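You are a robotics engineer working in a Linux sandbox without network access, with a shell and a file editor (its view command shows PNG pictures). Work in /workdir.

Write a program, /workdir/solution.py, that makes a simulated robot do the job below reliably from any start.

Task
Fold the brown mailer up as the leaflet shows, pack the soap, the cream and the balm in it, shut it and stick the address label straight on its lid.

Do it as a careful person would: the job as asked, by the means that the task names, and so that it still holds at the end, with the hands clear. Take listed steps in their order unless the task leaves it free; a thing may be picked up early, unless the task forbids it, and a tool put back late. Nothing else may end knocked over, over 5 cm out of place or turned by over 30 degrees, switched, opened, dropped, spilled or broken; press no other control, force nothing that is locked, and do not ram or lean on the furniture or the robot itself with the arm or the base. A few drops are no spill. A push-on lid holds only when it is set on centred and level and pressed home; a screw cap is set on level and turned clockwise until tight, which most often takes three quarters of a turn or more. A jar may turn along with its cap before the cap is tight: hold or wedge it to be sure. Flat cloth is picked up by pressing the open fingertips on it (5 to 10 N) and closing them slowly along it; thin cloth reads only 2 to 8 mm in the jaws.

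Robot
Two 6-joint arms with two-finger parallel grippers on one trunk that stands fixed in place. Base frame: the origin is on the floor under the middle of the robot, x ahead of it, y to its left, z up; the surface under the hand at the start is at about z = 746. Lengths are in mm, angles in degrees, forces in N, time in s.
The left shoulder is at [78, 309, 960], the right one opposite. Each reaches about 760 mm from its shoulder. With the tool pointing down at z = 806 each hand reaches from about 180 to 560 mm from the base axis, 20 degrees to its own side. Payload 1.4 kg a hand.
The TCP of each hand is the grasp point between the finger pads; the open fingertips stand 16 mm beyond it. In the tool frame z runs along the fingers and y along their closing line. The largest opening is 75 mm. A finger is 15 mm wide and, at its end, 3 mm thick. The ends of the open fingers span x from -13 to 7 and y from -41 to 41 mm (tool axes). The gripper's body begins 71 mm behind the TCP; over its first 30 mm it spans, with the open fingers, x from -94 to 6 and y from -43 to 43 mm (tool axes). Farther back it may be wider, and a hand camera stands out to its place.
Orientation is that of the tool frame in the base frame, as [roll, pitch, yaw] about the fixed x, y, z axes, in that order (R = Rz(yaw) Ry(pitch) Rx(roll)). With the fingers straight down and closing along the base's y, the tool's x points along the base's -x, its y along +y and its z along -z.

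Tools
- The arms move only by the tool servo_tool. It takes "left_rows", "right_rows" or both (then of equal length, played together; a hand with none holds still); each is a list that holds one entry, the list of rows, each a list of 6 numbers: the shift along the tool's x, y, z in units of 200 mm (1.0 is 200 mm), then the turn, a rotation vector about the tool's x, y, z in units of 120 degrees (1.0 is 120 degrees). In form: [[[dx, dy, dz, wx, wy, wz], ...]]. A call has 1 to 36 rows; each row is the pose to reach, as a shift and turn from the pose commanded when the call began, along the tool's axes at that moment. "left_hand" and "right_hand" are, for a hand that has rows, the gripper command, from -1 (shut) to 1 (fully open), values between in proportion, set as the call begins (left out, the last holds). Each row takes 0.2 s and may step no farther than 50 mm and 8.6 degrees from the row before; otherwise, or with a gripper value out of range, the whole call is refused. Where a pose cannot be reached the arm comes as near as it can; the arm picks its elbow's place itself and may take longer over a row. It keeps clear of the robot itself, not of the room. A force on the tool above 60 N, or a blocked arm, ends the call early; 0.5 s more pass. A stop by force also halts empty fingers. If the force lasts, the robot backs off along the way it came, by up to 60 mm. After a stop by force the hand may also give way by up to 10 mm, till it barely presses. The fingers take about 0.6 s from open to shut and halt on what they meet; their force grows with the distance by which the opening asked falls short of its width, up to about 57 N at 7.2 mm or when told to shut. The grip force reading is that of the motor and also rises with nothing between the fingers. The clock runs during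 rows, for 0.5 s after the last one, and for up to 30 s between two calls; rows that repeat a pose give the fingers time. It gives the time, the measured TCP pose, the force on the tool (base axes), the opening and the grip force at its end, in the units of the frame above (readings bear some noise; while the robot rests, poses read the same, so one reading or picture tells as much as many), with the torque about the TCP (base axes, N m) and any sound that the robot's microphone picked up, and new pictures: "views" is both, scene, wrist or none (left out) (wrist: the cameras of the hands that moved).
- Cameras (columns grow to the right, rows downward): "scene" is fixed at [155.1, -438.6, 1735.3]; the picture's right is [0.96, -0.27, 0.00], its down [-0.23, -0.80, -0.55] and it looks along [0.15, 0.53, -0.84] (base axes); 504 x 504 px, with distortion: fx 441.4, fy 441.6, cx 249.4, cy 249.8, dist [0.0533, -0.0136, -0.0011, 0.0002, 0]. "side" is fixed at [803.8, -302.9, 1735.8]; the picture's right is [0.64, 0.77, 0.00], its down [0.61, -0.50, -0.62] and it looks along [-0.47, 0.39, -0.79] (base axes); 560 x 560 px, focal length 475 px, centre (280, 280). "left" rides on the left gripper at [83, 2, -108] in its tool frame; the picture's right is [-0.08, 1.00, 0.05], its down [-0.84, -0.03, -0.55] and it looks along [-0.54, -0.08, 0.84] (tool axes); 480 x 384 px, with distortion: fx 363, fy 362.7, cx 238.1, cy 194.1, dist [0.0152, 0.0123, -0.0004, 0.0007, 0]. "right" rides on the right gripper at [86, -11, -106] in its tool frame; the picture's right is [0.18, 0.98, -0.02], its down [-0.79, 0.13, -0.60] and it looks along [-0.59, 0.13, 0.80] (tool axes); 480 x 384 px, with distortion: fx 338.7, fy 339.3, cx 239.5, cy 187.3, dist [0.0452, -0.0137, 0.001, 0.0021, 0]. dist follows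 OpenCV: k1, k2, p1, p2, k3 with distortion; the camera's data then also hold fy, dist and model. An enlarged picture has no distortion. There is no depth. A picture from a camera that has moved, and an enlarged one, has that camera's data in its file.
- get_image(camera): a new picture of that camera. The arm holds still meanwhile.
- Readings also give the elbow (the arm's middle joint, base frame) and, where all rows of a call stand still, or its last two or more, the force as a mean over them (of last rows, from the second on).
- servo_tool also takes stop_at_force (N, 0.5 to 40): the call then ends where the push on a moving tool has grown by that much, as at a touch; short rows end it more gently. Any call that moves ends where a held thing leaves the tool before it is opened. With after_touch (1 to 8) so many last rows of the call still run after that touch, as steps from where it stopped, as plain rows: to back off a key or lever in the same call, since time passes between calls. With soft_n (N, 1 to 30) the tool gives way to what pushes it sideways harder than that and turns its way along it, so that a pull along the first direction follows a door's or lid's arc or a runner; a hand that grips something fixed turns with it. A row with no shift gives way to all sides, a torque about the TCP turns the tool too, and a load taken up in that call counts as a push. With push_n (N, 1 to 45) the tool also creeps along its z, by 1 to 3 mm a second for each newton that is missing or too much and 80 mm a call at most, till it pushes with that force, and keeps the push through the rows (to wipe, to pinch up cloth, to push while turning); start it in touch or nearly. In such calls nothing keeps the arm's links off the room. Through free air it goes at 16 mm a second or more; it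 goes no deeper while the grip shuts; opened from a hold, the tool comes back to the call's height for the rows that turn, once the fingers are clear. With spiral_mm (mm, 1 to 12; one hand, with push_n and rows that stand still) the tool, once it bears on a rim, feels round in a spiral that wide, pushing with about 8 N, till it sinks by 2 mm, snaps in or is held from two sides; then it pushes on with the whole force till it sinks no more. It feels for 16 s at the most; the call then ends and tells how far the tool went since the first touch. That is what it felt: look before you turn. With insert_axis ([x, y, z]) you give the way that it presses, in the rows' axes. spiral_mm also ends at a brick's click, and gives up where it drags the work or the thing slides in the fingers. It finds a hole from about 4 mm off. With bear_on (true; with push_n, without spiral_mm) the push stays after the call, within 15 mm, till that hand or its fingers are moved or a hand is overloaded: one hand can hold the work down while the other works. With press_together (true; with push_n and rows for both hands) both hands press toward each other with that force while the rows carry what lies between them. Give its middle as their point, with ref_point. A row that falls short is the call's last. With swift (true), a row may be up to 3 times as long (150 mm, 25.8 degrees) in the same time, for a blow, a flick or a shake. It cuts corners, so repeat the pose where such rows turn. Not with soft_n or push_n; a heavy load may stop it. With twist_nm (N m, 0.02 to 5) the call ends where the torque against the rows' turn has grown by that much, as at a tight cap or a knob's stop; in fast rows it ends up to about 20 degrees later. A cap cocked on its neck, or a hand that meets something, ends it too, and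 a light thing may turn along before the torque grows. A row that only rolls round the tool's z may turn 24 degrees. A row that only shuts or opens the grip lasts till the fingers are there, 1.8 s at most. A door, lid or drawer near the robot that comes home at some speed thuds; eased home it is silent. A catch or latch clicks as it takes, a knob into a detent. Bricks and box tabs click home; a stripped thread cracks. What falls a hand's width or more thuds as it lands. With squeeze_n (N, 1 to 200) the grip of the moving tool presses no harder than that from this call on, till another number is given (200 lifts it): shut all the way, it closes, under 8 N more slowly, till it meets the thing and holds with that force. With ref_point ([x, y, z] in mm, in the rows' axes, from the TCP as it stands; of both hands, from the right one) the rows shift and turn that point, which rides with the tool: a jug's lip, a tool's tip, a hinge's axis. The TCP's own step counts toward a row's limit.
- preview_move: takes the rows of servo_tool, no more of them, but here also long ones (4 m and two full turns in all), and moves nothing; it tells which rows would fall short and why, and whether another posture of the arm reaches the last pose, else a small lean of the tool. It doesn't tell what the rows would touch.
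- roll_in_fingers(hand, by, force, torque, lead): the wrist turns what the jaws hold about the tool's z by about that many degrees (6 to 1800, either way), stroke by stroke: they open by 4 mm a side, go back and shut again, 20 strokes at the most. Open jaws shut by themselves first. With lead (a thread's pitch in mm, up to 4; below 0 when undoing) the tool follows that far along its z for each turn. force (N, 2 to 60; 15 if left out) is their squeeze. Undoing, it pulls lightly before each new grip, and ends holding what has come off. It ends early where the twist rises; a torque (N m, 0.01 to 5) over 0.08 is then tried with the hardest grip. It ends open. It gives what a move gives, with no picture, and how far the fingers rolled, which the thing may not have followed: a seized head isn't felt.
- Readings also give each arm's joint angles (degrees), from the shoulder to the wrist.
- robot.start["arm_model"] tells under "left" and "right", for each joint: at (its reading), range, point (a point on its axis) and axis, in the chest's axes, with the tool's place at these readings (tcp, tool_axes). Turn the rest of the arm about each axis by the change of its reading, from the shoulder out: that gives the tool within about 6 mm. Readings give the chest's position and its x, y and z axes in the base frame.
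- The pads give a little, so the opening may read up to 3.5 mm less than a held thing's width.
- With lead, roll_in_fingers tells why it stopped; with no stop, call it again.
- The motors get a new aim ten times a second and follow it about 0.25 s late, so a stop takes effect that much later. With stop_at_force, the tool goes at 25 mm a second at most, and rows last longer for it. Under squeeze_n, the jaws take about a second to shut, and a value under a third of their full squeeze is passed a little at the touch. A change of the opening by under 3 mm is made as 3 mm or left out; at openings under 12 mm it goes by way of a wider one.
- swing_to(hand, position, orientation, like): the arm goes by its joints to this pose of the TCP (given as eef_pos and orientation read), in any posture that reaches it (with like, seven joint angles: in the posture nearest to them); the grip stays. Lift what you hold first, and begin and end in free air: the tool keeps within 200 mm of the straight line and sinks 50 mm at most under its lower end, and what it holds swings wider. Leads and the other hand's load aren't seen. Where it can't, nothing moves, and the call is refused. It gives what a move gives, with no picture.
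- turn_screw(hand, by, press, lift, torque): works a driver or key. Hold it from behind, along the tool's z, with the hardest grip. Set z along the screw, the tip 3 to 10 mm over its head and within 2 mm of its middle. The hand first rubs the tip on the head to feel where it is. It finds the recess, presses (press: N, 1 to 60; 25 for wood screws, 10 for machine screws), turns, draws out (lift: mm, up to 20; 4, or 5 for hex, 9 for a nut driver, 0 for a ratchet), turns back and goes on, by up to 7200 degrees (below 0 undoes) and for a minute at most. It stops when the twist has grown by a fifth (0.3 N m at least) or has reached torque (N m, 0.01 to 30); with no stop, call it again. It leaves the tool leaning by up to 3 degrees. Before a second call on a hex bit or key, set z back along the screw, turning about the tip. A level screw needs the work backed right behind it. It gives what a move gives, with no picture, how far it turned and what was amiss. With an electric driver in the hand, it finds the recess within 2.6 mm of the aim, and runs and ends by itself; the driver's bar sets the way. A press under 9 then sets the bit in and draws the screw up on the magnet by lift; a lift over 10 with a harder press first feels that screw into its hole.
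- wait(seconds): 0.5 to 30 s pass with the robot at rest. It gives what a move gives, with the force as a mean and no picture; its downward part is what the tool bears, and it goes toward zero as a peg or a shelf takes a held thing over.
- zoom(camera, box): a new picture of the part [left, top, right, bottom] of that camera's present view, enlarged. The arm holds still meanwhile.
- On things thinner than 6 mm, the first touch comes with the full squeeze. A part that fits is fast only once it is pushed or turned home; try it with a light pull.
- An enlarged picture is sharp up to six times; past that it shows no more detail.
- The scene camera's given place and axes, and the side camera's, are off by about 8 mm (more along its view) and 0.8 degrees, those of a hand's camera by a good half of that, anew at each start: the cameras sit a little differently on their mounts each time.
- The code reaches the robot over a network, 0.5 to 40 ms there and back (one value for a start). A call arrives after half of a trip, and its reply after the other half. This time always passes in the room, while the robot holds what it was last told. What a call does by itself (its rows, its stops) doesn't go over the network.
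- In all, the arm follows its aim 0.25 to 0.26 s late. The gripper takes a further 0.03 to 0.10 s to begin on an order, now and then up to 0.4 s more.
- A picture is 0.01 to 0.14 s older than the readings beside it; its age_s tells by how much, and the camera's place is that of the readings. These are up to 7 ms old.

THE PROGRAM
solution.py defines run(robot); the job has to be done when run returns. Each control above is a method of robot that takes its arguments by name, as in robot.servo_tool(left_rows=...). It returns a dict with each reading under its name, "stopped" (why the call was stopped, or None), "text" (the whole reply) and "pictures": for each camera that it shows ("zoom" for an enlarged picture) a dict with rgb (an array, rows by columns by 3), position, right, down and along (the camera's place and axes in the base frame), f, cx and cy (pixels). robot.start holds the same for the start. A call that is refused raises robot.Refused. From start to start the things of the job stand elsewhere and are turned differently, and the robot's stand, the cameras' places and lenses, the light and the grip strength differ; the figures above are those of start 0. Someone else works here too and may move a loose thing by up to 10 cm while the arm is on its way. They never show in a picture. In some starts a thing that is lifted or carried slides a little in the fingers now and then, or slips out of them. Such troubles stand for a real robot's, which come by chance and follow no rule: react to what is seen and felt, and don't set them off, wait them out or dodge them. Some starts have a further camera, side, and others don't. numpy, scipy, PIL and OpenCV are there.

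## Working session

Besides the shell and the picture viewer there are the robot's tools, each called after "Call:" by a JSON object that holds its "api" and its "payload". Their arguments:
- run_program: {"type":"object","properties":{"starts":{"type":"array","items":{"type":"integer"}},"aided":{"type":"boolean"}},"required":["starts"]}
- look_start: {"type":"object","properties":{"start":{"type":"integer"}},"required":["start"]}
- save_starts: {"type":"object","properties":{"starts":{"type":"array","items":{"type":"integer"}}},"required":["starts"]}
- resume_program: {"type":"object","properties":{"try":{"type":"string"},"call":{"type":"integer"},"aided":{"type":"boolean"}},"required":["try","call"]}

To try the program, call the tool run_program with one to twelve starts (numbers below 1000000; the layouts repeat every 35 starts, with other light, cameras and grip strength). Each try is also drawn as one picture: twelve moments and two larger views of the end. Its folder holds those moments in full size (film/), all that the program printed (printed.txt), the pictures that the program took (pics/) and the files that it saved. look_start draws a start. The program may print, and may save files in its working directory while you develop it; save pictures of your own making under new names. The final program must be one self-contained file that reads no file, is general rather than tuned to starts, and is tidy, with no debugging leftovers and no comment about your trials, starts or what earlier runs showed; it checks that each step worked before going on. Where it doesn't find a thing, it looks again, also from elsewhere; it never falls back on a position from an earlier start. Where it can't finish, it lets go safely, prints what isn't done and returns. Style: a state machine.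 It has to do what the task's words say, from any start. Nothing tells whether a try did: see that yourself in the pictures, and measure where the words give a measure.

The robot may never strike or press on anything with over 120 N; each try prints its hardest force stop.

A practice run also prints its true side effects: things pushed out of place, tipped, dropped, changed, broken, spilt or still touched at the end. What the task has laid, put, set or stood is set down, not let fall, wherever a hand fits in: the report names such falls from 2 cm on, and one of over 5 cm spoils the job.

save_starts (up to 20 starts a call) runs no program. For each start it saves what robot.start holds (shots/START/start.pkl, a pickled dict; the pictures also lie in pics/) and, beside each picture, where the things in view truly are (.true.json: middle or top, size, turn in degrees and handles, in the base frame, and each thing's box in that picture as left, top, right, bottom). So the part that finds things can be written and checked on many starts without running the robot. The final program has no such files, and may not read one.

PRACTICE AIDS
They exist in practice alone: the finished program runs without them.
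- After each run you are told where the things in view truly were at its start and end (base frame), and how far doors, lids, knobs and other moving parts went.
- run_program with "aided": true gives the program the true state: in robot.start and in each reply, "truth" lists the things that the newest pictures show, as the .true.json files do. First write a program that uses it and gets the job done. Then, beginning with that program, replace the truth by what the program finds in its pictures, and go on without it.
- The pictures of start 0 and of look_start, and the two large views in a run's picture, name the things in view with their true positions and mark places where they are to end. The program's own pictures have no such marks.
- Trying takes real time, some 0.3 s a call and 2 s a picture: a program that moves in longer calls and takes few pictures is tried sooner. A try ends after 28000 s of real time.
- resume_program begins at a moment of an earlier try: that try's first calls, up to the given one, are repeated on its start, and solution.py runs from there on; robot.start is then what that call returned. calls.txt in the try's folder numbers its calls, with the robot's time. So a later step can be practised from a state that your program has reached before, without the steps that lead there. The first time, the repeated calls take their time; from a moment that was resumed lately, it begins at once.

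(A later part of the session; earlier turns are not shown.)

```bash
cd /workdir && python3 - <<'E'
import sys; sys.path.insert(0,'tools')
from ed import *
sub('g_sight','''    def lies_inside(self, name):
        """Whether a look into the open box shows this carton."""
''','''    def still_lies(self, name):
        """Whether the left hand, close above the carton, sees it where it was found."""
        view = self.rig.picture("left")
        expected = filled(view, view.project(corners(self.goods[name]), view.pose))
        near = coloured(view, self.arms["left"].tint, name) & cv2.dilate(expected, np.ones((61, 61)))
        seen = filled(view, np.argwhere(near)[:, ::-1]) if near.any() else near
        note("still lies", name, (seen & expected).sum() / (seen | expected).sum())  # TRACE
        return (seen & expected).sum() > 0.55 * (seen | expected).sum()

    def lies_inside(self, name):
        """Whether a look into the open box shows this carton. Card in the shade looks reddish, too."""
        tint = self.arms["left"].tint + (0, 0.07 * (name == "balm"), 0)
''')
sub('g_sight','''np.argwhere(coloured(view, self.arms["left"].tint, name))[:, ::-1].astype(float)''','''np.argwhere(coloured(view, tint, name))[:, ::-1].astype(float)''')
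sub('g_sight','''def patches(mask, link):''','''def filled(view, pixels):
    """A mask of what shows within the convex outline of these pixels."""
    mask = cv2.fillConvexPoly(np.zeros(view.free.shape, np.uint8), cv2.convexHull(pixels.astype(np.int32)), 1)
    return mask * (view.free > 0.99)


def patches(mask, link):''')
sub('g_sight','''    free = view.free.copy()
    for carton in cartons:
        cv2.fillConvexPoly(free, cv2.convexHull(view.project(corners(carton), view.pose).astype(np.int32)), 0)
''','''    free = view.free.copy()
    for carton in cartons:
        free[filled(view, view.project(corners(carton), view.pose)) > 0] = 0
''')
sub('j_pack','''        self.go(hand, above, opening, [pose], 40)
        self.rig.grip(hand, 0, 9, squeeze_n=SQUEEZE[name])
''','''        self.go(hand, above, opening, [above])
        if not self.still_lies(name):
            raise Failure(f"the {name} has been moved")
        self.rig.line(hand, [pose], 40)
        if arm.pose[2, 3] < pose[2, 3] + 7:
            self.rig.grip(hand, 0, 9, squeeze_n=SQUEEZE[name])
''')
sub('j_pack','''        if abs(arm.opening - width) > 2 + width / 2:''','''        if not width / 2 - 2 < arm.opening < width + 10:''')
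sub('n_job','''        if self.visits[self.state] > 1 and self.lies_inside(name):''','''        if self.visits["stow", name] and self.lies_inside(name):''')
E
cat tools/mock.py | head -150; cat tools/mm tools/bm
```

```text
"""dry run of solution.py with an ideal fake robot (no physics); pictures are those of the start"""
import sys,pickle,os,numpy as np
from scipy.spatial.transform import Rotation
g={'__name__':'sol'}; exec(compile(open('/workdir/solution.py').read(),'solution.py','exec'),g)
def width():
    f=sys._getframe()
    while f:
        n=f.f_code.co_name
        if n in('take_side','roll_flap'): return 8.6
        if n=='take_label': return 0.3
        if n=='pick': return f.f_locals.get('width',30)
        f=f.f_back
    return 2
class R:
    Refused=RuntimeError
    def __init__(s,n):
        s.start=pickle.load(open(f'/workdir/shots/{n}/start.pkl','rb')); s.r={k:v for k,v in s.start.items() if k not in('pictures','arm_model')}; s.r['pictures']={}; s.first=True
    def servo_tool(s,**k):
        job=g['DEV']['job']; n=0
        for h,a in job.arms.items():
            if s.first: s.r[h+'_grip_width']=a.opening
            if h+'_rows' in k:
                rows=np.array(k[h+'_rows'][0]); n=len(rows); assert n<=36
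                rows=np.r_[np.zeros((1,6)),rows]; m=3 if k.get('swift') else 1
                assert np.linalg.norm(np.diff(rows[:,:3],axis=0),axis=1).max()*200<=50*m,'step'
                Q=Rotation.from_rotvec(rows[:,3:]*120,degrees=True); assert np.degrees((Q[:-1].inv()*Q[1:]).magnitude().max())<=8.6*m,'turn'
            T=a.chain.links(a.wanted)[0]; s.r[h+'_eef_pos']=list(T[:3,3]); s.r[h+'_orientation']=list(Rotation.from_matrix(T[:3,:3]).as_euler('xyz',degrees=True))
            s.r[h+'_joint angles']=list(np.insert(a.wanted,2,0))
            if h+'_hand' in k: s.r[h+'_grip_width']=max(width(),37.5*(k[h+'_hand']+1))
        s.first=False; s.r['clock']+=.2*n+.55
        return dict(s.r,**({'sound':'click, click'} if k.get('squeeze_n')==200 else {}))
    def preview_move(s,**k): print('p',end='',flush=True); return dict(text='')
    def wait(s,seconds): return dict(s.r)
    def get_image(s,camera): return dict(stopped=None,pictures={camera:s.start['pictures'][camera]})
    def zoom(s,camera,box): return dict(stopped=None,pictures={'zoom':s.start['pictures'][camera]})
os.makedirs(D:='/tmp/mock/'+(sys.argv+['0'])[1],exist_ok=True); os.chdir(D)
g['MOCK']=True; g['Bench'].calibrate=lambda s,h:None
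N=int(sys.argv[1]) if len(sys.argv)>1 else 0
import glob,json
T={t['name']:t for f in glob.glob(f'/workdir/shots/{N}/pics/*.true.json') for t in json.load(open(f))['things']}
P=lambda n,z,turn=0:g['placed'](*T[n]['centre'][:2],g['wrap'](T[n]['yaw']+turn),z)
def fb(s): s.place=P('brown mailer',0,90); return True
g['Bench'].find_blank=fb
g['fit_carton']=lambda v,t,n,*a:g['Block'](P(n,15),np.array(T[n]['size'])/2)
def fbd(v,cs):
    if 'order board' in T: return g['Block'](P('order board',0),np.r_[np.array(T['order board']['size'][:2])/2,2])
    a,b=(np.array(T[n]['centre'][:2]) for n in('soap','balm')); return g['Block'](g['placed'](*(a+b)/2,np.degrees(np.arctan2(*(a-b)[::-1]))),np.array([136,75,2.]))
g['fit_board']=fbd
g['fit_label']=lambda v,t,z:g['Block'](P('address label',75,90) if z[2,3]==75 else z@g['placed'](0,0,4*(z[2,3]>80)),g['LABEL'])
g['fit_leaflet']=lambda v,t,b:g['Block'](g['placed'](max(b+110,T['brown mailer']['centre'][0]+275,680)+100,0,0),np.array([100,300,220]))
g['Sighting'].__init__=lambda s,v,d:None
g['Estimate'].fit=lambda s:(setattr(s,'sound',True),s)[1]; g['Estimate'].share=g['Estimate'].merit=lambda s:0.9
_li=g['Looker'].lies_inside
def li(s,n):
    if s.arms['left'].tint is None: s.arms['left'].tint=np.zeros(3)
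    _li(s,n); return s.state[0]=='stow'
g['Looker'].lies_inside=li
g['run'](R(N)); print(open('notes.txt').read())
#!/bin/sh
# mock several starts, show only trouble
cd /workdir; python3 tools/build.py exp/${X:-job}.py
echo "$@" | tr ' ' '\n' | OMP_NUM_THREADS=1 xargs -P2 -I{} sh -c 'timeout 250 python3 tools/mock.py {} > /tmp/mm_{}.txt 2>&1'
for n in "$@"; do awk -v n=$n '/CHECKPOINT/{s=$5" "$6" "$7} /folding place/{fp=$0; sub(/.*place/,"",fp)} /FAILURE|Error|no view| q\[/{l=$0; sub(/^[^\]]*\] /,"",l); print "   ",s,":",l} END{print n,fp,"->",s}' /tmp/mm_$n.txt | sed 's/TRUE//; s/  */ /g' | cut -c1-190; done
#!/bin/sh
# build + mock: tools/bm exp runs/../ck.pkl [start]
cd /workdir; python3 tools/build.py exp/$1.py ${2:+runs/$2} && timeout 200 python3 tools/mock.py ${3:-31} | cut -c1-440 | grep -v " at \[\|^ *[~^]*$" | tail -${4:-14}
```

```bash
cd /workdir && python3 - <<'E'
s=open('tools/mock.py').read()
s=s.replace("g['run'](R(N))","""_sl=g['Looker'].still_lies
def sl(s,n):
    if s.arms['left'].tint is None: s.arms['left'].tint=np.zeros(3)
    _sl(s,n); return True
g['Looker'].still_lies=sl
g['run'](R(N))""")
open('tools/mock.py','w').write(s)
E
cat src/z_dev.py exp/job.py exp/re.py
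```

```text
# ---------------------------------------------------------------- development only
import pickle, base64, zlib, time, traceback
np.set_printoptions(precision=1, suppress=True, linewidth=250)
DEV = dict(calls=0, log=[], notes=[], truth=None, clock=0)
def note(*a):
    if not ''.join(map(str, a)).strip(): return
    DEV['notes'].append('[%d %.0fs] ' % (DEV['calls'], DEV['clock']) + ' '.join('%.2f' % x if isinstance(x, float) else str(x) for x in a))
def trace(rig, tool, args, reply):
    DEV['calls'] += 1
    DEV['clock'] = reply.get('clock', DEV['clock'])
    if 'truth' in reply: DEV['truth'] = reply['truth']
    odd = {k: v for k, v in reply.items() if v and not any(w in k for w in ('text', 'clock', 'stops so', 'stopped in', '_eef', '_orient', 'force', '_torque', '_grip', 'joint', 'elbow', 'chest', 'truth', 'pictures'))}
    if odd and tool not in ('zoom',): note('!!', odd)
    job = DEV.get('job')
    DEV['log'].append(dict(n=DEV['calls'], tool=tool, reply=reply, pose={h: a.pose for h, a in rig.arms.items()}, goal={h: a.goal for h, a in rig.arms.items()},
        aim={h: a.aim for h, a in rig.arms.items()}, eye={h: a.eye() for h, a in rig.arms.items()}, q={h: (a.q, a.slack, a.opening) for h, a in rig.arms.items()}, fixed={c: v.pose for c, v in rig.fixed.items()},
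        place=getattr(job, 'place', None), angles=dict(getattr(job, 'angles', {})), wall=time.time()))
def tr(*names):
    out = []
    for t in DEV['truth'] or []:
        n = t['name'].replace('brown mailer ', '').replace(' wall', '').replace('left ', 'L').replace('right ', 'R')
        if 'now' in t and 'mailer' in t['name'] and (abs(t['now'] - DEV.setdefault('last', {}).get(n, 0)) > 1.5 or n in names):
            out.append('%s=%.0f' % (n, t['now'])); DEV['last'][n] = t['now']
        if n == 'brown mailer':
            b = 'box%s yaw%.0f tilt%s' % ([int(v) for v in t['centre']], t['yaw'] + 90, t['tilt'])
            if b != DEV.get('lastbox'): out.append(b)
            DEV['lastbox'] = b
    return 'TRUE ' + ' '.join(sorted(out))
def lean_of(p):
    z = -p[:3, 2]; heading = math.degrees(math.atan2(z[1], z[0])); tilt = math.degrees(math.acos(np.clip(z[2], -1, 1)))
    x = rot(rot(EZ, heading) @ EY, -tilt) @ p[:3, 0]
    return '%.0f/%.0f/%.0f' % (heading, tilt, math.degrees(math.atan2(x[1], x[0])))
def true_angles():
    return {t['name'][13:].replace(' wall', '').replace('lid wing', 'wing').replace('tuck flap', 'tuck').replace('lid tuck', 'tuck'): t['now'] for t in DEV['truth'] or [] if 'now' in t and 'mailer' in t['name']}
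def true_place(job):
    t = thing('brown mailer')
    if t: return job.W @ placed(*t['centre'][:2], t['yaw'] + 90, job.z0)
def anchor(job):
    t = thing('brown mailer')
    if t: job.z0 = t['centre'][2] - 1.5; job.W = job.place @ inv(placed(*t['centre'][:2], t['yaw'] + 90, job.z0))
def check(job, name, block):
    t = thing(name)
    if t and hasattr(job, 'W'):
        P = job.W @ placed(*t['centre'][:2], t['yaw'] + 90 * ('label' in name or 'board' in name), t['centre'][2])
        note('found', name, block.place[:2, 3], 'err', np.r_[(block.place - P)[:3, 3], wrap(heading_of(block.place) - heading_of(P), 180)], (np.sort(2 * block.half[:2]) - np.sort(t['size'][:2])) * ('label' not in name))
    else: note('found', name, block.place[:3, 3], heading_of(block.place), 2 * block.half)
def st(job, tag, h, spot=TIP):
    a = job.arms[h]; m = inv(job.place)
    note(tag, h[0], 'at', apply(m @ a.pose, spot), 'err', apply(m @ a.pose, spot) - apply(m @ a.goal, spot), 'F', a.force, 'w', a.opening, tr())
def _freeze(o):
    if isinstance(o, View):
        return ('@View', {k: (v.shape if k == 'rgb' else v) for k, v in o.__dict__.items() if k not in ('layers', 'free')})
    if isinstance(o, Block): return ('@@', *o)
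    if isinstance(o, Burden): return ('@#', *o)
    if isinstance(o, dict): return {k: _freeze(v) for k, v in o.items()}
    if isinstance(o, (list, tuple)): return type(o)(_freeze(v) for v in o)
    if globals().get(type(o).__name__) is type(o) and hasattr(o, '__dict__'):
        return ('@' + type(o).__name__, {k: _freeze(v) for k, v in o.__dict__.items() if k != 'robot'})
    return o
def _thaw(o):
    if isinstance(o, tuple) and len(o) == 3 and isinstance(o[0], str) and o[0] == '@#': return Burden(*o[1:])
    if isinstance(o, tuple) and len(o) == 3 and isinstance(o[0], str) and o[0] == '@@': return Block(*o[1:])
    if isinstance(o, tuple) and len(o) == 2 and isinstance(o[0], str) and o[0][0] == '@':
        c = globals()[o[0][1:]]; x = c.__new__(c); x.__dict__.update({k: _thaw(v) for k, v in o[1].items()})
        if c is View: x.rgb = np.zeros(x.rgb, np.uint8)
        return x
    if isinstance(o, dict): return {k: _thaw(v) for k, v in o.items()}
    if isinstance(o, (list, tuple)): return type(o)(_thaw(v) for v in o)
    return o
def checkpoint(job, name):
    pickle.dump((DEV['calls'], _freeze(job.__dict__)), open('ck_%d.pkl' % DEV['calls'], 'wb'))
    note('== CHECKPOINT', name, tr())
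def revive(cls, robot):
    if not CHECKPOINT:
        job = cls(robot)
    else:
        DEV['calls'], d = min((pickle.loads(zlib.decompress(base64.b64decode(c))) for c in CHECKPOINT.split()),
            key=lambda c: sum(np.abs(a[1]['q'] - np.array(robot.start[h + '_joint angles'])[JOINTS]).sum() for h, a in c[1]['rig'][1]['arms'].items()))
        job = cls.__new__(cls); job.__dict__.update(_thaw(d)); job.rig.robot = robot; job.arms = job.rig.arms; job.visits = Counter(job.visits)
    DEV['job'] = job
    for a in job.arms.values(): a.__dict__.setdefault('push', np.zeros(3)); a.__dict__.setdefault('load', [])
    for k, v in dict(seen_place=job.place, seen_angles=dict(job.angles), shaken=False, burdens={}, flaws=[], goods={n: b for n, b in job.obstacles.items() if n in CARTONS}, walls=[s for s in HANDS if job.angles.get(s + ' inner', 0) > 70]).items(): job.__dict__.setdefault(k, v)
    return job
def snap(job, size=190, cams=('scene', 'side'), at=(30, 0, 40)):
    for c in cams:
        if c in job.rig.fixed: job.rig.close_up(c, apply(job.place, np.array(at) + size * np.r_[np.eye(3)[:2], -np.eye(3)[:2]]))
def run(robot):  # replaces the plain run
    t = time.time()
    import signal
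    def bark(*a): raise RuntimeError('watchdog')
    signal.signal(signal.SIGVTALRM, bark); signal.setitimer(signal.ITIMER_VIRTUAL, 200 if "MOCK" in globals() else 1500, 5)
    signal.signal(signal.SIGALRM, bark); signal.setitimer(signal.ITIMER_REAL, 6000, 5)
    try:
        main(robot)
    except Exception:
        note(" | ".join(l.strip() for l in traceback.format_exc().split("\n") if l.strip(" ~^") and "File" not in l)[-420:])
    note('wall %.0f cpu %.0f' % (time.time() - t, time.process_time()))
    open('notes.txt', 'w').write('\n'.join(DEV['notes']) + '\n')
    pickle.dump(DEV['log'], open('log.pkl', 'wb'))
def begin_look(job):
    DEV['first'] = DEV['calls'] + 1; DEV['guess'] = job.place; DEV['t0'] = time.process_time()
def short(n): return n.replace('left ', 'L').replace('right ', 'R').replace(' ear', 'E')
def end_look(job, hand, panels, est):
    seen = {}; t = None; p = None
    for e in DEV['log'][-60:]:
        if e['n'] >= DEV['first'] and e['reply'].get('pictures'):
            DEV['truth'] = e['reply'].get('truth'); seen.update(true_angles()); t = thing('brown mailer') or t
    if t is not None and hasattr(job, 'W'):
        p = job.W @ placed(*t['centre'][:2], t['yaw'] + 90, job.z0)
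        if t['tilt'] >= 3 and job.angles['back'] < 20: seen['bottom'] = t['tilt']; seen['front'] = seen.get('front', t['tilt']) - t['tilt']; p = p @ frame(p=(DEPTH * (1 - math.cos(math.radians(t['tilt']))), 0, 0))
    DEV['log'][-1]['look2'] = dict(prior=dict(job.angles), former=dict(job.seen_angles), seen=seen, place=p, guess=job.place, first=DEV['first'], hand=hand, panels=panels, doubts=job.doubts(), state=job.state, got=est and (est.place, est.angles))
    if est is None: return
    A = est.angles; err = gap(p, est.place)[[0, 1, 5]] if p is not None else np.zeros(3)
    note('look', gap(DEV['guess'], est.place)[[0, 1, 5]], '%d%%/%d' % (100 * est.share(), len(est.sightings)), '' if est.sound else 'UNSOUND',
         ' '.join('%s %.0f(%.0f)' % (short(n), A[n], min(est.margins[n], 99)) for n in PANELS if abs(A[n] - job.seen_angles[n]) > 5 or abs(A[n] - job.angles[n]) > 5),
         ' '.join('WRONG %s %.0f/%.0f' % (short(n), A[n], a) for n, a in seen.items() if abs(A[n] - a) > 5 + 7 * ('top' in n or 'inner' in n)), 'OFF %s' % err if np.abs(err).max() > 2.2 else '', '%.0fs' % (time.process_time() - DEV['t0']))
def draw(job, poses=None, angles=None, openings=None, name='/workdir/view/d.png', k=1.0):
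    out = []; m = inv(job.place); angles = job.angles if angles is None else angles
    for ax in (np.array([[0, -1, 0], [-1, 0, 0]]), np.array([[0, -1, 0], [0, 0, -1]]), np.array([[-1, 0, 0], [0, 0, -1]])):
        im = np.full((420, 460, 3), 255, np.uint8); c = vec(230, 210 if ax[1, 0] else 390)
        P = lambda p: np.round(k * np.asarray(p) @ ax.T + c).astype(np.int32)
        for h, col in zip(HANDS, ((0, 0, 220), (220, 90, 0))):
            a = job.arms[h]; ce, ra, _ = body_spheres(a, (poses or {}).get(h, a.goal), (openings or {}).get(h, a.opening))
            for p, r in zip(P(apply(m, ce)), ra): cv2.circle(im, tuple(map(int, p)), max(1, int(k * r)), col, 1)
        for n, t in folded(angles).items(): cv2.polylines(im, [P(apply(t, np.c_[PANELS[n].outline, np.full(len(PANELS[n].outline), MID)]))], True, (0, 90, 0), 2)
        for pl, half in job.boxes():
            cv2.polylines(im, [cv2.convexHull(P(apply(m @ pl, np.array([(x, y, z) for x in (1, -1) for y in (1, -1) for z in (1, -1)]) * half)))], True, (120, 120, 120), 1)
        out.append(im)
    cv2.imwrite(name, np.hstack(out))
def why(job, hand, pose, angles, opening=0.0, skip=()):
    arm = job.arms[hand]; q = arm.posture(pose)[0]; c, r, m = body_spheres(arm, pose, opening)
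    t = job.arms[other(hand)]; tc, tr_, _ = body_spheres(t, t.goal, t.opening); big = r > 3
    card = {n: (card_distance(c[big], job.place, angles, [k for k in PANELS if k != n]) - r[big]).min() for n in PANELS if n not in skip}
    n = min(card, key=card.get)
    box = [int((box_distance(c, *b) - r).min()) for b in job.boxes()]
    return 'q%s margin %.0f plate %.0f table %.0f mate %.0f %s %.0f boxes %s' % (q.round().astype(int), m, plate_gap(arm, q, opening), (c[big, 2] - r[big]).min(), sphere_gap(c, r, tc, tr_), n, card[n], box)
def thing(name):
    for t in DEV['truth'] or []:
        if t['name'] == name: return t
def lab(name='address label'): return ' '.join(str(v) for k, v in (thing(name) or {}).items() if k not in ('name', 'box', 'size'))
def shots(job, p, size=90):
    for c in job.rig.fixed: job.rig.close_up(c, p + size * np.r_[np.eye(3), -np.eye(3)])
def enter(job):
    if DEV.get('state') != job.state or job.shaken: checkpoint(job, ' '.join(job.state))
    DEV['state'] = job.state
    return job.state[:len(DEV.get('until', 'x'))] == DEV.get('until')
def failed(job, trouble):
    note('FAILURE', trouble, [f.name for f in traceback.extract_tb(trouble.__traceback__)[1:]]); DEV['fails'] = DEV.get('fails', 0) + 1
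    if job.place is not None: shots(job, apply(job.place, (30, 0, 40)), 200)
    return DEV['fails'] > DEV.get('patience', 0)
def main(robot):
    DEV['patience']=2; job=revive(Job,robot); job.run()
def main(robot):
    DEV['patience']=0 if 'MOCK' in globals() else 2; job=revive(Job,robot)
    import os
    if "MOCK" in globals(): job.angles.update(lid=float(os.environ['L']), tuck=float(os.environ['T'])); job.seen_angles=dict(job.angles); DEV['until']=('peel',)
    job.run()
```

```bash
cd /workdir && cat src/i_sides.py src/k_lid.py
```

```text
from h_walls import *  # DEV


# ---------------------------------------------------------------- the double side walls

def on_flap(outer, roll, along):
    """How far out from the side crease, and how high, a point on the inner wall's outer face is."""
    return (polar(TOP_AT - WIDTH, outer) + polar(INNER_AT - TOP_AT, outer + roll / 2) + polar(along, outer + roll)
            + polar(MID, outer + roll - 90) + (0, MID))


class SideFolder(WallFolder):

    def take_front(self, hand, shapes=()):
        """Grip the front wall from above. That squares it, and the box then goes with this hand."""
        if self.holds.get(hand) == "front":
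            return
        self.release(hand)
        self.make_way(hand)
        s, opening = SIGN[hand], 44
        upright = self.shape({"front": 90})

        def at(way, lean, v):
            return fork(self.rim("front", (-DEPTH - HEIGHT, s * v), 180, upright), way, THICK, 90, lean, depth=28)

        options = [(w, b, v) for w in (1, -1) for b in range(-40, 41, 10) for v in (24, 40, 56)]
        centres, radii, _ = body_spheres(self.arms[hand], [at(*o) for o in options], 0)
        across = (radii - s * apply(inv(self.place), centres)[..., 1]).max(1)
        pose = at(*self.choose(hand, list(zip(across / 80, options)),
                               [(at, {**upright, **a}, opening) for a in shapes or [{}]], False, ["front"]))
        self.go(hand, shifted(pose, 45 * EZ), opening, [pose])
        self.rig.grip(hand, 0)
        st(self, "took", hand)  # TRACE
        self.holds[hand] = "front"
        if not 1 < self.arms[hand].opening < 5:
            raise Failure("the front wall is not in the fingers")
        self.rig.press(hand, -12 * EZ)
        slip = gap(self.place, self.arms[hand].pose)[:3] - gap(self.place, pose)[:3]
        self.angles, self.grasp = upright, shifted(inv(self.place) @ pose, slip * EY)
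        self.follow(hand)

    def take_side(self, hand):
        """Grip a finished side wall from above, near its front end."""
        if self.holds.get(hand) == "side":
            return
        self.make_way(hand)
        s = SIGN[hand]
        crease = self.rim("bottom", (-12, s * WIDTH), s * 90)

        def at(lean):
            return fork(crease, s, 9.7, 0, -s * lean, MID, 42)

        pose = at(*self.choose(hand, [(abs(b - 48) / 50, (b,)) for b in range(20, 57, 4)], [(at, self.angles, 36)],
                               skip=[n for n in PANELS if n.startswith(hand) and "wing" not in n]))
        self.go(hand, shifted(pose, 36 * EZ), 36, [pose])
        self.rig.grip(hand, 0)
        st(self, "took", hand)  # TRACE
        self.holds[hand] = "side"
        if not 6 < self.arms[hand].opening < 12:
            raise Failure("the side wall is not in the fingers")
        self.grasp = inv(self.place) @ pose
        self.rig.press(hand, -6 * EZ)

    def follow(self, hand):
        """The box stands where the hand that grips it has got to."""
        pose = self.arms[hand].pose
        turn = placed(0, 0, heading_of(pose @ inv(self.grasp)))
        self.place = shifted(turn, (pose[:3, 3] - apply(turn, self.grasp[:3, 3])) * vec(1, 1, 0))

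    def carry(self, hand, place):
        """Slide the held box to another place."""
        self.make_way(hand)
        self.shove(hand, [place @ self.grasp] * 2, [np.zeros(3), -8 * EZ], 50)
        self.follow(hand)

    def heel(self, hand, rise):
        """Roll the held box so that its flap on the far side from this hand leaves the table."""
        foot = EAR_END if self.angles[hand + " back ear"] < 45 else WIDTH
        pose = self.place @ hinge(SIGN[hand] * foot * EY, -SIGN[hand] * EX, math.degrees(rise / (foot + INNER_END))) @ self.grasp
        self.shove(hand, [pose, pose], [np.zeros(3), -12 * EZ * (rise == 0)], 40)
        if rise == 0:
            self.follow(hand)

    def raise_flap(self, hand):
        """Carry the side flap up by its edge until the outer wall stands and the inner wall leans in."""
        s, opening = SIGN[hand], 30
        crease = self.rim("bottom", (-2, s * WIDTH), s * 90)
        length = INNER_END - INNER_AT

        def at(lean, outer, roll):
            tilt = np.interp(outer, (10, 90), (40, 25))
            tip = on_flap(outer, roll, length) - polar(15, max(outer + roll, 90 - tilt))
            return fork(crease, s, opening, tilt, -s * lean * min(1, outer / 60), tip[0], max(tip[1], 4))

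        steps = ((10, 8), (25, 12), (45, 16), (65, 22), (82, 32), (92, 50), (94, 75))
        lean, = self.choose(hand, [(b / 200, (b,)) for b in range(0, 41, 5)],
                            [(lambda b, k=k: at(b, *k), self.angles, opening) for k in steps[2::2]])
        self.go(hand, fork(crease, s, 50, 40, 0, 180, 75), 50)
        edge = on_flap(self.angles[hand + " outer"], self.angles[hand + " top"] + self.angles[hand + " inner"], length)
        self.heel(other(hand), max(72 - edge[1], 1))
        st(self, "heeled", other(hand))  # TRACE
        self.rig.line(hand, [fork(crease, s, 50, 40, 0, *tip) for tip in ((150, 56), (108, 38))], 50)
        self.heel(other(hand), 0)
        crease = self.rim("bottom", (-2, s * WIDTH), s * 90)
        st(self, "under", hand)  # TRACE
        self.shove(hand, [at(lean, *k) for k in steps[1:]], [crease[:3, :3] @ vec(0, *polar(1, sum(k) + 90)) for k in steps[1:]],
                   60, opening)
        st(self, "flap up", hand)  # TRACE
        self.rig.call("wait", seconds=5)
        self.rig.line(hand, [at(lean, *k) for k in ((85, 55), (65, 40), (45, 28), (32, 22))], 80)
        st(self, "flap eased", hand)  # TRACE
        self.angles.update({hand + " outer": 36, hand + " top": 33, hand + " inner": 3})

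    def roll_flap(self, hand):
        """One finger rolls the inner wall over the ears, the other backs the outer wall; then they pinch."""
        s, wide = SIGN[hand], 62
        crease = self.rim("bottom", (28, s * WIDTH), s * 90)
        outer, roll = self.angles[hand + " outer"], self.angles[hand + " top"] + self.angles[hand + " inner"]

        def over(lean, outer, roll, tilt, off=0.0):
            tip = on_flap(outer, roll, 38) + polar(off + 1, outer + roll - 90) + polar(wide, -tilt)
            less = np.interp(outer + roll, (80, 200), (lean - 22, 0))
            return shifted(fork(crease, s, wide, tilt, s * (less - lean), *tip), -1.2 * less * self.place[:3, 0])

        def astride(lean, opening, height, tilt):
            return fork(crease, s, opening, tilt, -s * lean, MID, height)

        steep = np.clip(112 - outer - roll, 20, 50)
        steps = [(outer, roll, steep, 10), ((outer + 85) / 2, roll + 8, steep)]
        steps += [k for k in ((86, 55, 22), (92, 80, 20)) if k[1] > roll + 8] + [(92, 108, 15)]
        lean, = self.choose(hand, [(b / 50, (b,)) for b in (44, 48)],
                            [(lambda b: over(b, *steps[0]), self.angles, wide),
                             (lambda b: over(b, *steps[-1]), self.angles, wide),
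                             (lambda b: astride(b, 12, 25, 0), self.angles, 30)],
                            skip=[n for n in PANELS if n.startswith(hand) and "wing" not in n])
        if roll < 90:
            self.go(hand, over(lean, *steps[0]), wide)
            self.shove(hand, [over(lean, *k) for k in steps[1:]],
                       [crease[:3, :3] @ vec(0, *polar(1 + k[1] / 40, k[0] + k[1] + 90)) for k in steps[1:]], 45)
        else:
            # A flap that has been rolled before is lifted by its outer wall, or its edge would come down on the ears.
            first, *arc = [fork(crease, s, 75, 96 - a, -s * lean * a / 90, *(polar(56, a) + (MID, 0)))
                           for a in np.linspace(outer - 14, 90, 5)]
            self.go(hand, backed(first, 25), 75, [first, *arc], 40)
            self.rig.line(hand, [astride(lean, 60, 56, 8)] * 2, grip=60)
        st(self, "over", hand)  # TRACE
        self.holds[hand] = "side"
        for opening, height, tilt in ((52, 38, 6), (36, 30, 2), (20, 24, 0)):
            self.shove(hand, [astride(lean, opening, height, tilt)] * 2, [-1.5 * EZ] * 2, 50, opening)
        self.angles.update({f"{hand} {part}": 90.0 for part in ("outer", "top", "inner", "front ear", "back ear")})
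        arm, palm = self.arms[hand], 66 - 79 * math.cos(math.radians(lean)) + 6.5 * math.sin(math.radians(lean))
        for attempt in range(9):
            self.rig.play({hand: [astride(lean, 9, palm + 8, 0)] * 5}, {hand: 0}, squeeze_n=200)
            st(self, "shut", hand)  # TRACE
            if arm.opening < 6:
                raise Failure(f"the {hand} wall is not in the fingers")
            if arm.opening > 9.4:
                # The tabs scrape on the bottom: rolling the shut hand outward lifts the inner wall.
                self.rig.line(hand, [astride(lean, 14, palm + 12, 9)] * 3)
                st(self, "sheared", hand)  # TRACE
                if arm.opening < 11.5 + 0.3 * attempt:
                    self.rig.line(hand, [astride(lean, 9, palm + 8, 0)] * 3)
                    st(self, "shut", hand)  # TRACE
            if arm.opening < 9.8 + 0.3 * attempt and self.rig.heard.count("click") < 2:
                # The tabs stand on the bottom: with a slack grip the palm presses them into their slots.
                self.rig.grip(hand, 0, squeeze_n=9)
                self.shove(hand, [astride(lean, 9, palm + k, 0) for k in (0, 0, 0, 0, 9, 9, 9)],
                           [-min(12 + 2 * attempt, 24) * k * EZ for k in (1, 1, 1, 1, 0, 0, 0)], 30)
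                st(self, "press", hand)  # TRACE
            if self.rig.heard.count("click") > 1:
                break
            self.rig.grip(hand, 26, squeeze_n=200)
        if "click" not in self.rig.heard:
            self.angles.update({f"{hand} outer": 80, f"{hand} top": 75, f"{hand} inner": 55})
            raise Failure(f"the tabs of the {hand} wall did not click home")
        self.rig.play({hand: [astride(lean, 9, palm + 4, 0)] * 3}, {hand: 0}, {hand: [-6 * EZ]}, squeeze_n=200)
        self.rig.heard = ""
        self.walls.append(hand)
        self.angles.update(front=89.5, back=89.5)
        self.follow(other(hand))
        self.grasp = inv(self.place) @ arm.pose
from j_pack import *  # DEV


# ---------------------------------------------------------------- the lid

SPRING = 0.64
# Angles of tuck and lid on the way into the box, and the fingers' opening.
CURL = ((52, 7, 62), (64, 12, 62), (77, 15, 62), (90, 17, 62), (100, 21, 56), (101, 28, 47), (103, 35, 47), (106, 42, 47),
        (111, 48, 47), (115, 53, 47), (115, 58, 47), (115, 63, 47))


class Closer(Packer):

    def on_wing(self, hand, lean, angle):
        s = SIGN[hand]
        rim = self.rim(hand + " wing", (LID_AT + 66, s * (WING_AT + 26)), 0, self.shape({hand + " wing": angle}))
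        return fork(rim, s, THICK, 90, -s * lean)

    def take_wing(self, hand, lean, angle):
        pose = self.on_wing(hand, lean, angle)
        self.go(hand, backed(pose, 50), 32, [pose])
        self.rig.grip(hand, 0)
        st(self, "wing gripped", hand)  # TRACE
        if not 1 < self.arms[hand].opening < 5:
            raise Failure("the wing is not in the fingers")

    def turn_wing(self, hand):
        """Grip the wing and turn it, so that its crease gives and the lid's does not."""
        wing = hand + " wing"
        now = self.angles[wing]
        lean, end = self.choose(
            hand, [(abs(b - 45) / 100 + (150 - e) / 50, (b, e)) for b in range(35, 61, 5) for e in range(90, 151, 5)],
            [(lambda b, e, k=k: self.on_wing(hand, b, now + k * (e - now)), self.angles, 30 if k < 1 else THICK)
             for k in (0, 0.6, 1)], skip=[wing])
        rest = SPRING * (end - 11)
        self.take_wing(hand, lean, now)
        self.rig.line(hand, [self.on_wing(hand, lean, a) for a in np.linspace(now, end, 22)])
        st(self, "wing turned", hand)  # TRACE
        self.rig.call("wait", seconds=3)
        self.rig.line(hand, [self.on_wing(hand, lean, a) for a in np.linspace(end, rest, 10)])
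        self.rig.grip(hand, 26, 2)
        self.rig.line(hand, [backed(self.arms[hand].goal, 50)])
        st(self, "wing free", hand)  # TRACE
        self.angles[wing] = rest - 6

    def pinch_wing(self, hand, end=155):
        """One finger pushes the wing on round and pinches it toward the other, which backs the lid."""
        s, opening, inward = SIGN[hand], 38, 30
        crease = self.rim("lid", (LID_AT + 58, s * WING_AT), s * 90)

        def at(lean, out, opening=opening):
            return fork(crease, s, opening, 90, s * lean, out, -2 * (opening > 30))

        lean, = self.choose(hand, [(abs(b - 28) / 60, (b,)) for b in range(12, 37, 4)],
                            [(lambda b, k=k: at(b, k), self.angles, opening) for k in (45, -inward)], skip=[hand + " wing"])
        self.go(hand, at(lean, 50), opening, [at(lean, 18)])
        steps = (0, -15, -inward)
        self.guide(hand, [at(lean, k) for k in steps], [2.2 * crease[:3, :3] @ unit(vec(0, -opening, k)) for k in steps])
        narrow = inward * math.tan(math.radians(180 - end)) + THICK
        self.shove(hand, [at(lean, -inward, narrow)] * 3, [-3 * crease[:3, 1]] * 3, 40, narrow)
        st(self, "wing pinched", hand)  # TRACE
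        self.rig.call("wait", seconds=4)
        self.shove(hand, [at(lean, -inward), at(lean, 30)], [np.zeros(3)] * 2, 70, opening)
        st(self, "wing free", hand)  # TRACE
        self.angles[hand + " wing"] = 88

    def break_tuck(self, hand):
        """Grip the tuck and turn it square, so that its crease gives and the lid's does not."""
        s = SIGN[hand]

        def at(lean, v, angle):
            rim = self.rim("tuck", (TUCK_AT + 30, s * v), 0, self.shape({"tuck": angle, "lid": min(0, 22 - 0.4 * angle)}))
            return fork(rim, s, THICK, 90, -s * lean)

        now = self.angles["tuck"]
        *pick, end = self.choose(
            hand, [(abs(b - 50) / 200 + (100 - e) / 40, (b, v, e))
                   for b in range(20, 76, 5) for v in (15, 35, 55) for e in range(70, 101, 5)],
            [(lambda b, v, e, k=k: at(b, v, now + k * (e - now)), self.angles, 26 if k < 1 else THICK) for k in (0, 0.6, 1)],
            skip=["tuck"])
        rest = SPRING * (end - 11)
        self.go(hand, backed(at(*pick, now), 60), 30, [at(*pick, now)])
        self.rig.grip(hand, 0)
        st(self, "tuck gripped", hand)  # TRACE
        if not 1 < self.arms[hand].opening < 5:
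            raise Failure("the tuck is not in the fingers")
        self.rig.line(hand, [at(*pick, a) for a in np.linspace(now, end, 14)], 50)
        st(self, "tuck turned", hand)  # TRACE
        self.rig.call("wait", seconds=3)
        self.rig.line(hand, [at(*pick, a) for a in np.linspace(end, rest, 7)], 50)
        self.rig.grip(hand, 26, 2)
        self.rig.line(hand, [backed(at(*pick, rest), 60)])
        st(self, "tuck free", hand)  # TRACE
        self.angles["tuck"] = rest

    def tucked_in(self):
        return self.angles["lid"] > 66 and self.angles["tuck"] > 70

    def brace(self, hand, wall):
        """Set a fingertip against the middle of the front or back wall, as a stop for the light box. Gives its way out."""
        along = 106 if wall == "back" else -94
        clear, touch = self.plan(hand, [self.behind(wall, (along, SIGN[hand] * v), {}, off) for v, off in ((30, 12), (0, 0))])
        self.go(hand, clear, 0, [touch], 40)
        return clear

    def raise_lid(self, hand):
        """Push a lid that hangs half shut back from within."""
        stops = []
        for i, angle in enumerate(np.linspace(self.angles["lid"], -22, 6)):
            shape = self.shape({"lid": angle})
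            point, normal = self.face("tuck", (TUCK_AT + 22, SIGN[hand] * 64, THICK + 8 * (i == 0)), shape)
            stops.append(Stop(point, normal, shape))
        outside = Stop(stops[0].point + 50 * SIGN[hand] * self.place[:3, 1], stops[0].normal, self.angles)
        clear, *poses = self.plan(hand, [outside] + stops)
        self.go(hand, clear, 0, poses[:1])
        self.shove(hand, poses[1:], [-0.4 * i * self.panel("lid", s.angles)[:3, 2] for i, s in enumerate(stops[1:], 1)], 35)
        st(self, "lid raised", hand)  # TRACE
        self.rig.call("wait", seconds=5)
        self.rig.line(hand, poses[1:-1][::-1] + [shifted(poses[1], (clear - poses[0])[:3, 3])], 60)
        self.angles["lid"] = 12

    def shut_lid(self, hand):
        """Two fingertips take the corner between lid and tuck, which curls the tuck in, and swing it into the box.

        The tuck is bent no more than it must be: its spring against the front wall keeps the lid down.
        """
        s, mate, arm, span = SIGN[hand], other(hand), self.arms[hand], CURL[-1][2]
        ahead = self.place[:3, 0]

        def corner(lid):
            return self.rim("lid", (TUCK_AT, 0), 0, self.shape({"lid": lid}))

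        def at(lean, tuck, lid, opening, off=0.0):
            tilt = min(92 + lid, 112)
            along = min(47, (span * math.sin(math.radians(tilt)) - 2) / math.sin(math.radians(tuck)))
            tip = polar(along, tuck) + polar(MID + off, tuck - 90) + (0, MID) + polar(opening, -tilt)
            tip += polar(6.2 * math.sin(math.radians(lean)), 90 - tilt)
            return fork(corner(lid), s, opening, tilt, -s * lean, *tip)

        def on_lid(lid, tilt):
            up, out = polar(6.2 * math.sin(math.radians(lean)), tilt)
            return fork(corner(lid), s, span, tilt, -s * lean, out - 32, up)

        def swing(pose, tuck, lid, on_tuck, opening=span):
            self.angles.update(tuck=tuck, lid=lid)
            on_face = (min(90 + 7 * lid, 220) - on_tuck * (47 + 108 * math.cos(math.radians(tuck)))) / 80
            push = on_tuck * self.panel("tuck")[:3, 2] + on_face * self.panel("lid")[:3, 2] + extra
            path = through(arm.goal, [shifted(pose, shallow * corner(lid)[:3, 1])], 40)
            pushes, stop = np.linspace(arm.push, push, len(path) + 1)[1:], self.arms[mate].goal
            self.rig.play({hand: path, mate: [stop]}, {hand: opening},
                          {hand: pushes, mate: [-0.7 * max(p @ ahead, 0) * ahead for p in pushes]})
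            self.place = shifted(origin, ((self.arms[mate].tip - apply(stop, TIP)) @ ahead) * ahead)
            st(self, f"swing {tuck:.0f} {lid:.0f} {extra} {gap(origin, self.place)[0]:.1f}", hand)  # TRACE
            lag = apply(path[-1], TIP) - arm.tip
            extra[:] = np.clip(extra + 0.08 * lag, -3, 3)
            return np.linalg.norm(lag)

        bent, ajar, tucked = self.angles["tuck"], self.angles["lid"], self.tucked_in()
        start, end = (bent, ajar, CURL[0][2], 14), (110, 66, span)
        lean, = self.choose(hand, [(b / 150, (b,)) for b in range(0, 51, 5)],
                            [(lambda b, k=k: at(b, *k), self.shape({"tuck": k[0], "lid": k[1]}), k[2])
                             for k in (end if tucked else start, end)], False, ["tuck", "lid", "front"])
        trail = [shifted(on_lid(ajar, 140), 15 * EZ) if tucked else at(lean, *start)]
        self.go(hand, trail[0], span if tucked else start[2])
        # The push on the tuck drives the box forward at first, and backward once the tuck is level.
        wall = "back" if tucked else "front"
        clear = self.brace(mate, wall)
        origin, extra, shallow = self.place, np.zeros(3), 0.0
        for tuck, lid, opening in () if tucked else CURL:
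            if wall == "front" and tuck > 80:
                self.rig.line(mate, [clear])
                self.park(mate)
                wall, self.place = "back", origin
                clear = self.brace(mate, wall)
            tuck, lid = max(tuck, bent + 4), max(lid, ajar + min(lid, 12))
            trail.append(at(lean, tuck, lid, opening))
            lag = swing(trail[-1], tuck, lid, min(0.05 * tuck - 1, 4.2), opening)
            seen = tuck in (100, 106) and self.glance(hand, {"tuck": tuck, "lid": lid})
            if (tuck < 110 and lag > 19) or (seen and seen.angles["tuck"] < tuck - 19):
                self.rig.line(hand, trail[::-1], 60, start[2])
                self.angles.update(tuck=bent + 5, lid=max(ajar, SPRING * (lid - 11)))
                raise Failure("the tuck has not curled")
            if seen:
                miss = arm.tip - apply(at(lean, seen.angles["tuck"], seen.angles["lid"], opening), TIP)
                shallow += 0.7 * np.clip(miss @ corner(lid)[:3, 1] - shallow, -8, 8)
                note("shallow", shallow)  # TRACE
        for lid, tilt, on_tuck in ((67, 116, 3), (71, 126, 1), (76, 140, 0), (83, 158, 0)):
            if lid > ajar:
                swing(on_lid(lid, tilt), 100, lid, on_tuck)
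        for lid, tilt, force in ((91, 172, 6), (93, 172, 12)):
            self.shove(hand, [on_lid(lid, tilt)] * 2, [-force * EZ] * 2, 40)
            st(self, "pressed", hand); note(self.rig.heard, tr("lid", "tuck flap"))  # TRACE
        self.angles.update({"lid": 90, "tuck": 90, "left wing": 90, "right wing": 90})
        self.rig.line(mate, [clear])
        self.rig.call("wait", seconds=15)
        self.lift_off(hand, 70)
        st(self, "off", hand); note(tr("lid", "tuck flap"))  # TRACE
```

```bash
cd /workdir && export OMP_NUM_THREADS=1 && cat > exp/part.py <<'E'
def main(robot):
    DEV['patience']=2; job=revive(Job,robot)
    DEV['until']={'roll':('swap',) if job.state[-1]=='left' else ('turn',),'prop':('ear',),'back':('ear',),'lid':('peel',),'tuck':('peel',),'reopen':('peel',),'pick':('face',),'align':('prop',)}.get(job.state[0],('x',))
    job.run()
E
for c in 082_start187/ck_235 082_start187/ck_289 082_start189/ck_112 082_start189/ck_141 082_start191/ck_162 082_start193/ck_318; do echo "--- $c"; n=${c#082_start}; n=${n%%/*}; tools/bm part $c.pkl $((n%35)) 60 | grep -i "CHECKPOINT\|FAIL\|error\|wall \|slide [lr]" | cut -c1-160 | tail -8; done
```

```text
--- 082_start187/ck_235
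[235 0s] == CHECKPOINT roll left TRUE 
[255 31s] == CHECKPOINT swap TRUE 
[255 31s] wall 2 cpu 2
--- 082_start187/ck_289
[289 0s] == CHECKPOINT roll left TRUE 
[313 32s] == CHECKPOINT swap TRUE 
[313 32s] wall 1 cpu 1
--- 082_start189/ck_112
[112 0s] == CHECKPOINT prop TRUE 
[127 24s] == CHECKPOINT back TRUE 
[148 61s] == CHECKPOINT front TRUE 
[167 100s] == CHECKPOINT ear left back TRUE 
[167 100s] wall 5 cpu 5
--- 082_start189/ck_141
[141 0s] == CHECKPOINT back TRUE 
[141 0s] slide left -30/16/120 0.46
[142 3s] slide right 120/8/180 0.29
[176 59s] == CHECKPOINT front TRUE 
[195 98s] == CHECKPOINT ear left back TRUE 
[195 98s] wall 6 cpu 7
--- 082_start191/ck_162
[162 0s] == CHECKPOINT back TRUE 
[183 39s] == CHECKPOINT front TRUE 
[202 78s] == CHECKPOINT ear left back TRUE 
[202 78s] wall 5 cpu 5
--- 082_start193/ck_318
[318 0s] == CHECKPOINT pick balm TRUE 
[325 13s] == CHECKPOINT stow balm TRUE 
[337 39s] == CHECKPOINT packed balm TRUE 
[337 39s] == CHECKPOINT pick soap TRUE 
[344 53s] == CHECKPOINT stow soap TRUE 
[357 81s] == CHECKPOINT packed soap TRUE 
[357 81s] == CHECKPOINT face TRUE 
[357 81s] wall 2 cpu 3
```

```bash
cd /workdir
python3 tools/build.py exp/part.py runs/082_start187/ck_235.pkl runs/082_start187/ck_289.pkl runs/082_start189/ck_112.pkl runs/082_start189/ck_141.pkl runs/082_start188/ck_456.pkl runs/082_start190/ck_438.pkl
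```

```text
(no output)
```

Call:
{"api": "resume_program", "payload": {"try": "082_start187", "call": 235, "aided": true}}

```text
start 187: the program ran to its end; ended at 486 s after 27 calls; force stops 0; side effects: order left side is still touched; order left inner is still touched; picture: runs/083_start187/film.png
truly, at the start (base frame, mm): brown mailer middle [456.0, -34.0, 748.0], turned -69.0 degrees; soap middle [529.0, 409.0, 762.0], turned 45.0 degrees; brown mailer inside top [459.0, -32.0, 749.0], turned -69.0 degrees; cream middle [531.0, 305.0, 761.0], turned 13.0 degrees; balm middle [562.0, 228.0, 762.0], turned 23.0 degrees; address label middle [506.0, -427.0, 822.0], turned -80.0 degrees; brown mailer front wall middle [374.0, -65.0, 748.0], turned to 0.0 degrees (shut 90.0, open 0.0); brown mailer left front ear middle [332.0, 48.0, 748.0], turned to -0.0 degrees (shut 90.0, open 0.0); brown mailer right front ear middle [417.0, -177.0, 748.0], turned to -0.0 degrees (shut 90.0, open 0.0); brown mailer left outer wall middle [410.0, 88.0, 748.0], turned to -0.0 degrees (shut 90.0, open 0.0); brown mailer right outer wall middle [501.0, -155.0, 748.0], turned to -0.0 degrees (shut 90.0, open 0.0); brown mailer left wall top middle [397.0, 121.0, 748.0], turned to 0.0 degrees (shut 90.0, open 0.0); brown mailer right wall top middle [514.0, -188.0, 748.0], turned to 0.0 degrees (shut 90.0, open 0.0); brown mailer left inner wall middle [385.0, 153.0, 748.0], turned to 0.0 degrees (shut 90.0, open 0.0); brown mailer right inner wall middle [526.0, -220.0, 748.0], turned to 0.0 degrees (shut 90.0, open 0.0); brown mailer back wall middle [538.0, -3.0, 748.0], turned to -0.0 degrees (shut 90.0, open 0.0)
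truly, at the end (base frame, mm): brown mailer middle [429.0, -73.0, 748.0], turned -84.0 degrees; soap middle [529.0, 409.0, 762.0], turned 45.0 degrees; brown mailer inside top [433.0, -72.0, 749.0], turned -84.0 degrees; cream middle [531.0, 305.0, 761.0], turned 13.0 degrees; balm middle [562.0, 228.0, 762.0], turned 23.0 degrees; address label middle [506.0, -427.0, 822.0], turned -80.0 degrees; brown mailer left inner wall middle [418.0, 18.0, 781.0], turned to 101.3 degrees (shut 90.0, open 0.0); brown mailer left outer wall middle [418.0, 25.0, 780.0], turned to 90.4 degrees (shut 90.0, open 0.0); brown mailer left back ear middle [451.0, 25.0, 779.0], turned to 90.0 degrees (shut 90.0, open 0.0); brown mailer left wall top middle [418.0, 21.0, 812.0], turned to 79.1 degrees (shut 90.0, open 0.0); brown mailer left front ear middle [386.0, 18.0, 779.0], turned to 89.9 degrees (shut 90.0, open 0.0); brown mailer left lid wing middle [475.0, 43.0, 866.0], turned to 7.2 degrees (shut 90.0, open 0.0); brown mailer back wall middle [486.0, -66.0, 780.0], turned to 87.2 degrees (shut 90.0, open 0.0); brown mailer front wall middle [372.0, -79.0, 779.0], turned to 88.6 degrees (shut 90.0, open 0.0); brown mailer lid middle [490.0, -66.0, 866.0], turned to 0.7 degrees (shut 90.0, open 0.0); brown mailer tuck flap middle [493.0, -66.0, 948.0], turned to -0.0 degrees (shut 90.0, open 0.0)
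truly, parts that move: brown mailer front wall turns from 90 (shut) to 0 (open) degrees: 0 at the start, 0 to 148.8 on the way, 88.6 at the end; brown mailer left front ear turns from 90 (shut) to 0 (open) degrees: -0 at the start, -29.4 to 161.3 on the way, 89.9 at the end; brown mailer right front ear turns from 90 (shut) to 0 (open) degrees: -0 at the start, -29.4 to 0.7 on the way, -9.6 at the end; brown mailer left outer wall turns from 90 (shut) to 0 (open) degrees: -0 at the start, -0 to 90.5 on the way, 90.4 at the end; brown mailer right outer wall turns from 90 (shut) to 0 (open) degrees: -0 at the start, -0 to 3.6 on the way, 0.5 at the end; brown mailer left wall top turns from 90 (shut) to 0 (open) degrees: 0 at the start, 0 to 98.7 on the way, 79.1 at the end; brown mailer right wall top turns from 90 (shut) to 0 (open) degrees: 0 at the start, 0 to 1.8 on the way, 1.3 at the end; brown mailer left inner wall turns from 90 (shut) to 0 (open) degrees: 0 at the start, 0 to 110.4 on the way, 101.3 at the end
```

Call:
{"api": "resume_program", "payload": {"try": "082_start187", "call": 289, "aided": true}}

```text
start 187: the program ran to its end; ended at 592 s after 41 calls; force stops 0; side effects: order left side is still touched; order left inner is still touched; picture: runs/084_start187/film.png
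truly, at the start (base frame, mm): brown mailer middle [456.0, -34.0, 748.0], turned -69.0 degrees; soap middle [529.0, 409.0, 762.0], turned 45.0 degrees; brown mailer inside top [459.0, -32.0, 749.0], turned -69.0 degrees; cream middle [531.0, 305.0, 761.0], turned 13.0 degrees; balm middle [562.0, 228.0, 762.0], turned 23.0 degrees; address label middle [506.0, -427.0, 822.0], turned -80.0 degrees; brown mailer front wall middle [374.0, -65.0, 748.0], turned to 0.0 degrees (shut 90.0, open 0.0); brown mailer left front ear middle [332.0, 48.0, 748.0], turned to -0.0 degrees (shut 90.0, open 0.0); brown mailer right front ear middle [417.0, -177.0, 748.0], turned to -0.0 degrees (shut 90.0, open 0.0); brown mailer left outer wall middle [410.0, 88.0, 748.0], turned to -0.0 degrees (shut 90.0, open 0.0); brown mailer right outer wall middle [501.0, -155.0, 748.0], turned to -0.0 degrees (shut 90.0, open 0.0); brown mailer left wall top middle [397.0, 121.0, 748.0], turned to 0.0 degrees (shut 90.0, open 0.0); brown mailer right wall top middle [514.0, -188.0, 748.0], turned to 0.0 degrees (shut 90.0, open 0.0); brown mailer left inner wall middle [385.0, 153.0, 748.0], turned to 0.0 degrees (shut 90.0, open 0.0); brown mailer right inner wall middle [526.0, -220.0, 748.0], turned to 0.0 degrees (shut 90.0, open 0.0); brown mailer back wall middle [538.0, -3.0, 748.0], turned to -0.0 degrees (shut 90.0, open 0.0)
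truly, at the end (base frame, mm): brown mailer middle [426.0, -70.0, 748.0], turned -83.0 degrees; soap middle [529.0, 409.0, 762.0], turned 45.0 degrees; brown mailer inside top [430.0, -70.0, 749.0], turned -83.0 degrees; cream middle [531.0, 305.0, 761.0], turned 13.0 degrees; balm middle [562.0, 228.0, 762.0], turned 23.0 degrees; address label middle [506.0, -427.0, 822.0], turned -80.0 degrees; brown mailer left outer wall middle [413.0, 27.0, 780.0], turned to 90.3 degrees (shut 90.0, open 0.0); brown mailer left inner wall middle [414.0, 21.0, 781.0], turned to 100.5 degrees (shut 90.0, open 0.0); brown mailer left back ear middle [447.0, 28.0, 779.0], turned to 89.8 degrees (shut 90.0, open 0.0); brown mailer left wall top middle [414.0, 23.0, 812.0], turned to 79.9 degrees (shut 90.0, open 0.0); brown mailer left front ear middle [383.0, 20.0, 778.0], turned to 89.8 degrees (shut 90.0, open 0.0); brown mailer left lid wing middle [471.0, 46.0, 866.0], turned to 7.2 degrees (shut 90.0, open 0.0); brown mailer back wall middle [483.0, -63.0, 780.0], turned to 87.2 degrees (shut 90.0, open 0.0); brown mailer front wall middle [369.0, -77.0, 779.0], turned to 89.9 degrees (shut 90.0, open 0.0); brown mailer lid middle [487.0, -63.0, 866.0], turned to 0.2 degrees (shut 90.0, open 0.0); brown mailer tuck flap middle [491.0, -62.0, 948.0], turned to -0.0 degrees (shut 90.0, open 0.0)
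truly, parts that move: brown mailer front wall turns from 90 (shut) to 0 (open) degrees: 0 at the start, 0 to 90.2 on the way, 89.9 at the end; brown mailer left front ear turns from 90 (shut) to 0 (open) degrees: -0 at the start, -0 to 95.2 on the way, 89.8 at the end; brown mailer right front ear turns from 90 (shut) to 0 (open) degrees: -0 at the start, -9.6 to -0 on the way, -9.2 at the end; brown mailer left outer wall turns from 90 (shut) to 0 (open) degrees: -0 at the start, -0 to 90.5 on the way, 90.3 at the end; brown mailer right outer wall turns from 90 (shut) to 0 (open) degrees: -0 at the start, -0 to 0.8 on the way, 0.4 at the end; brown mailer left wall top turns from 90 (shut) to 0 (open) degrees: 0 at the start, 0 to 98.8 on the way, 79.9 at the end; brown mailer right wall top turns from 90 (shut) to 0 (open) degrees: 0 at the start, 0 to 1.3 on the way, 1.2 at the end; brown mailer left inner wall turns from 90 (shut) to 0 (open) degrees: 0 at the start, 0 to 112.2 on the way, 100.5 at the end
```

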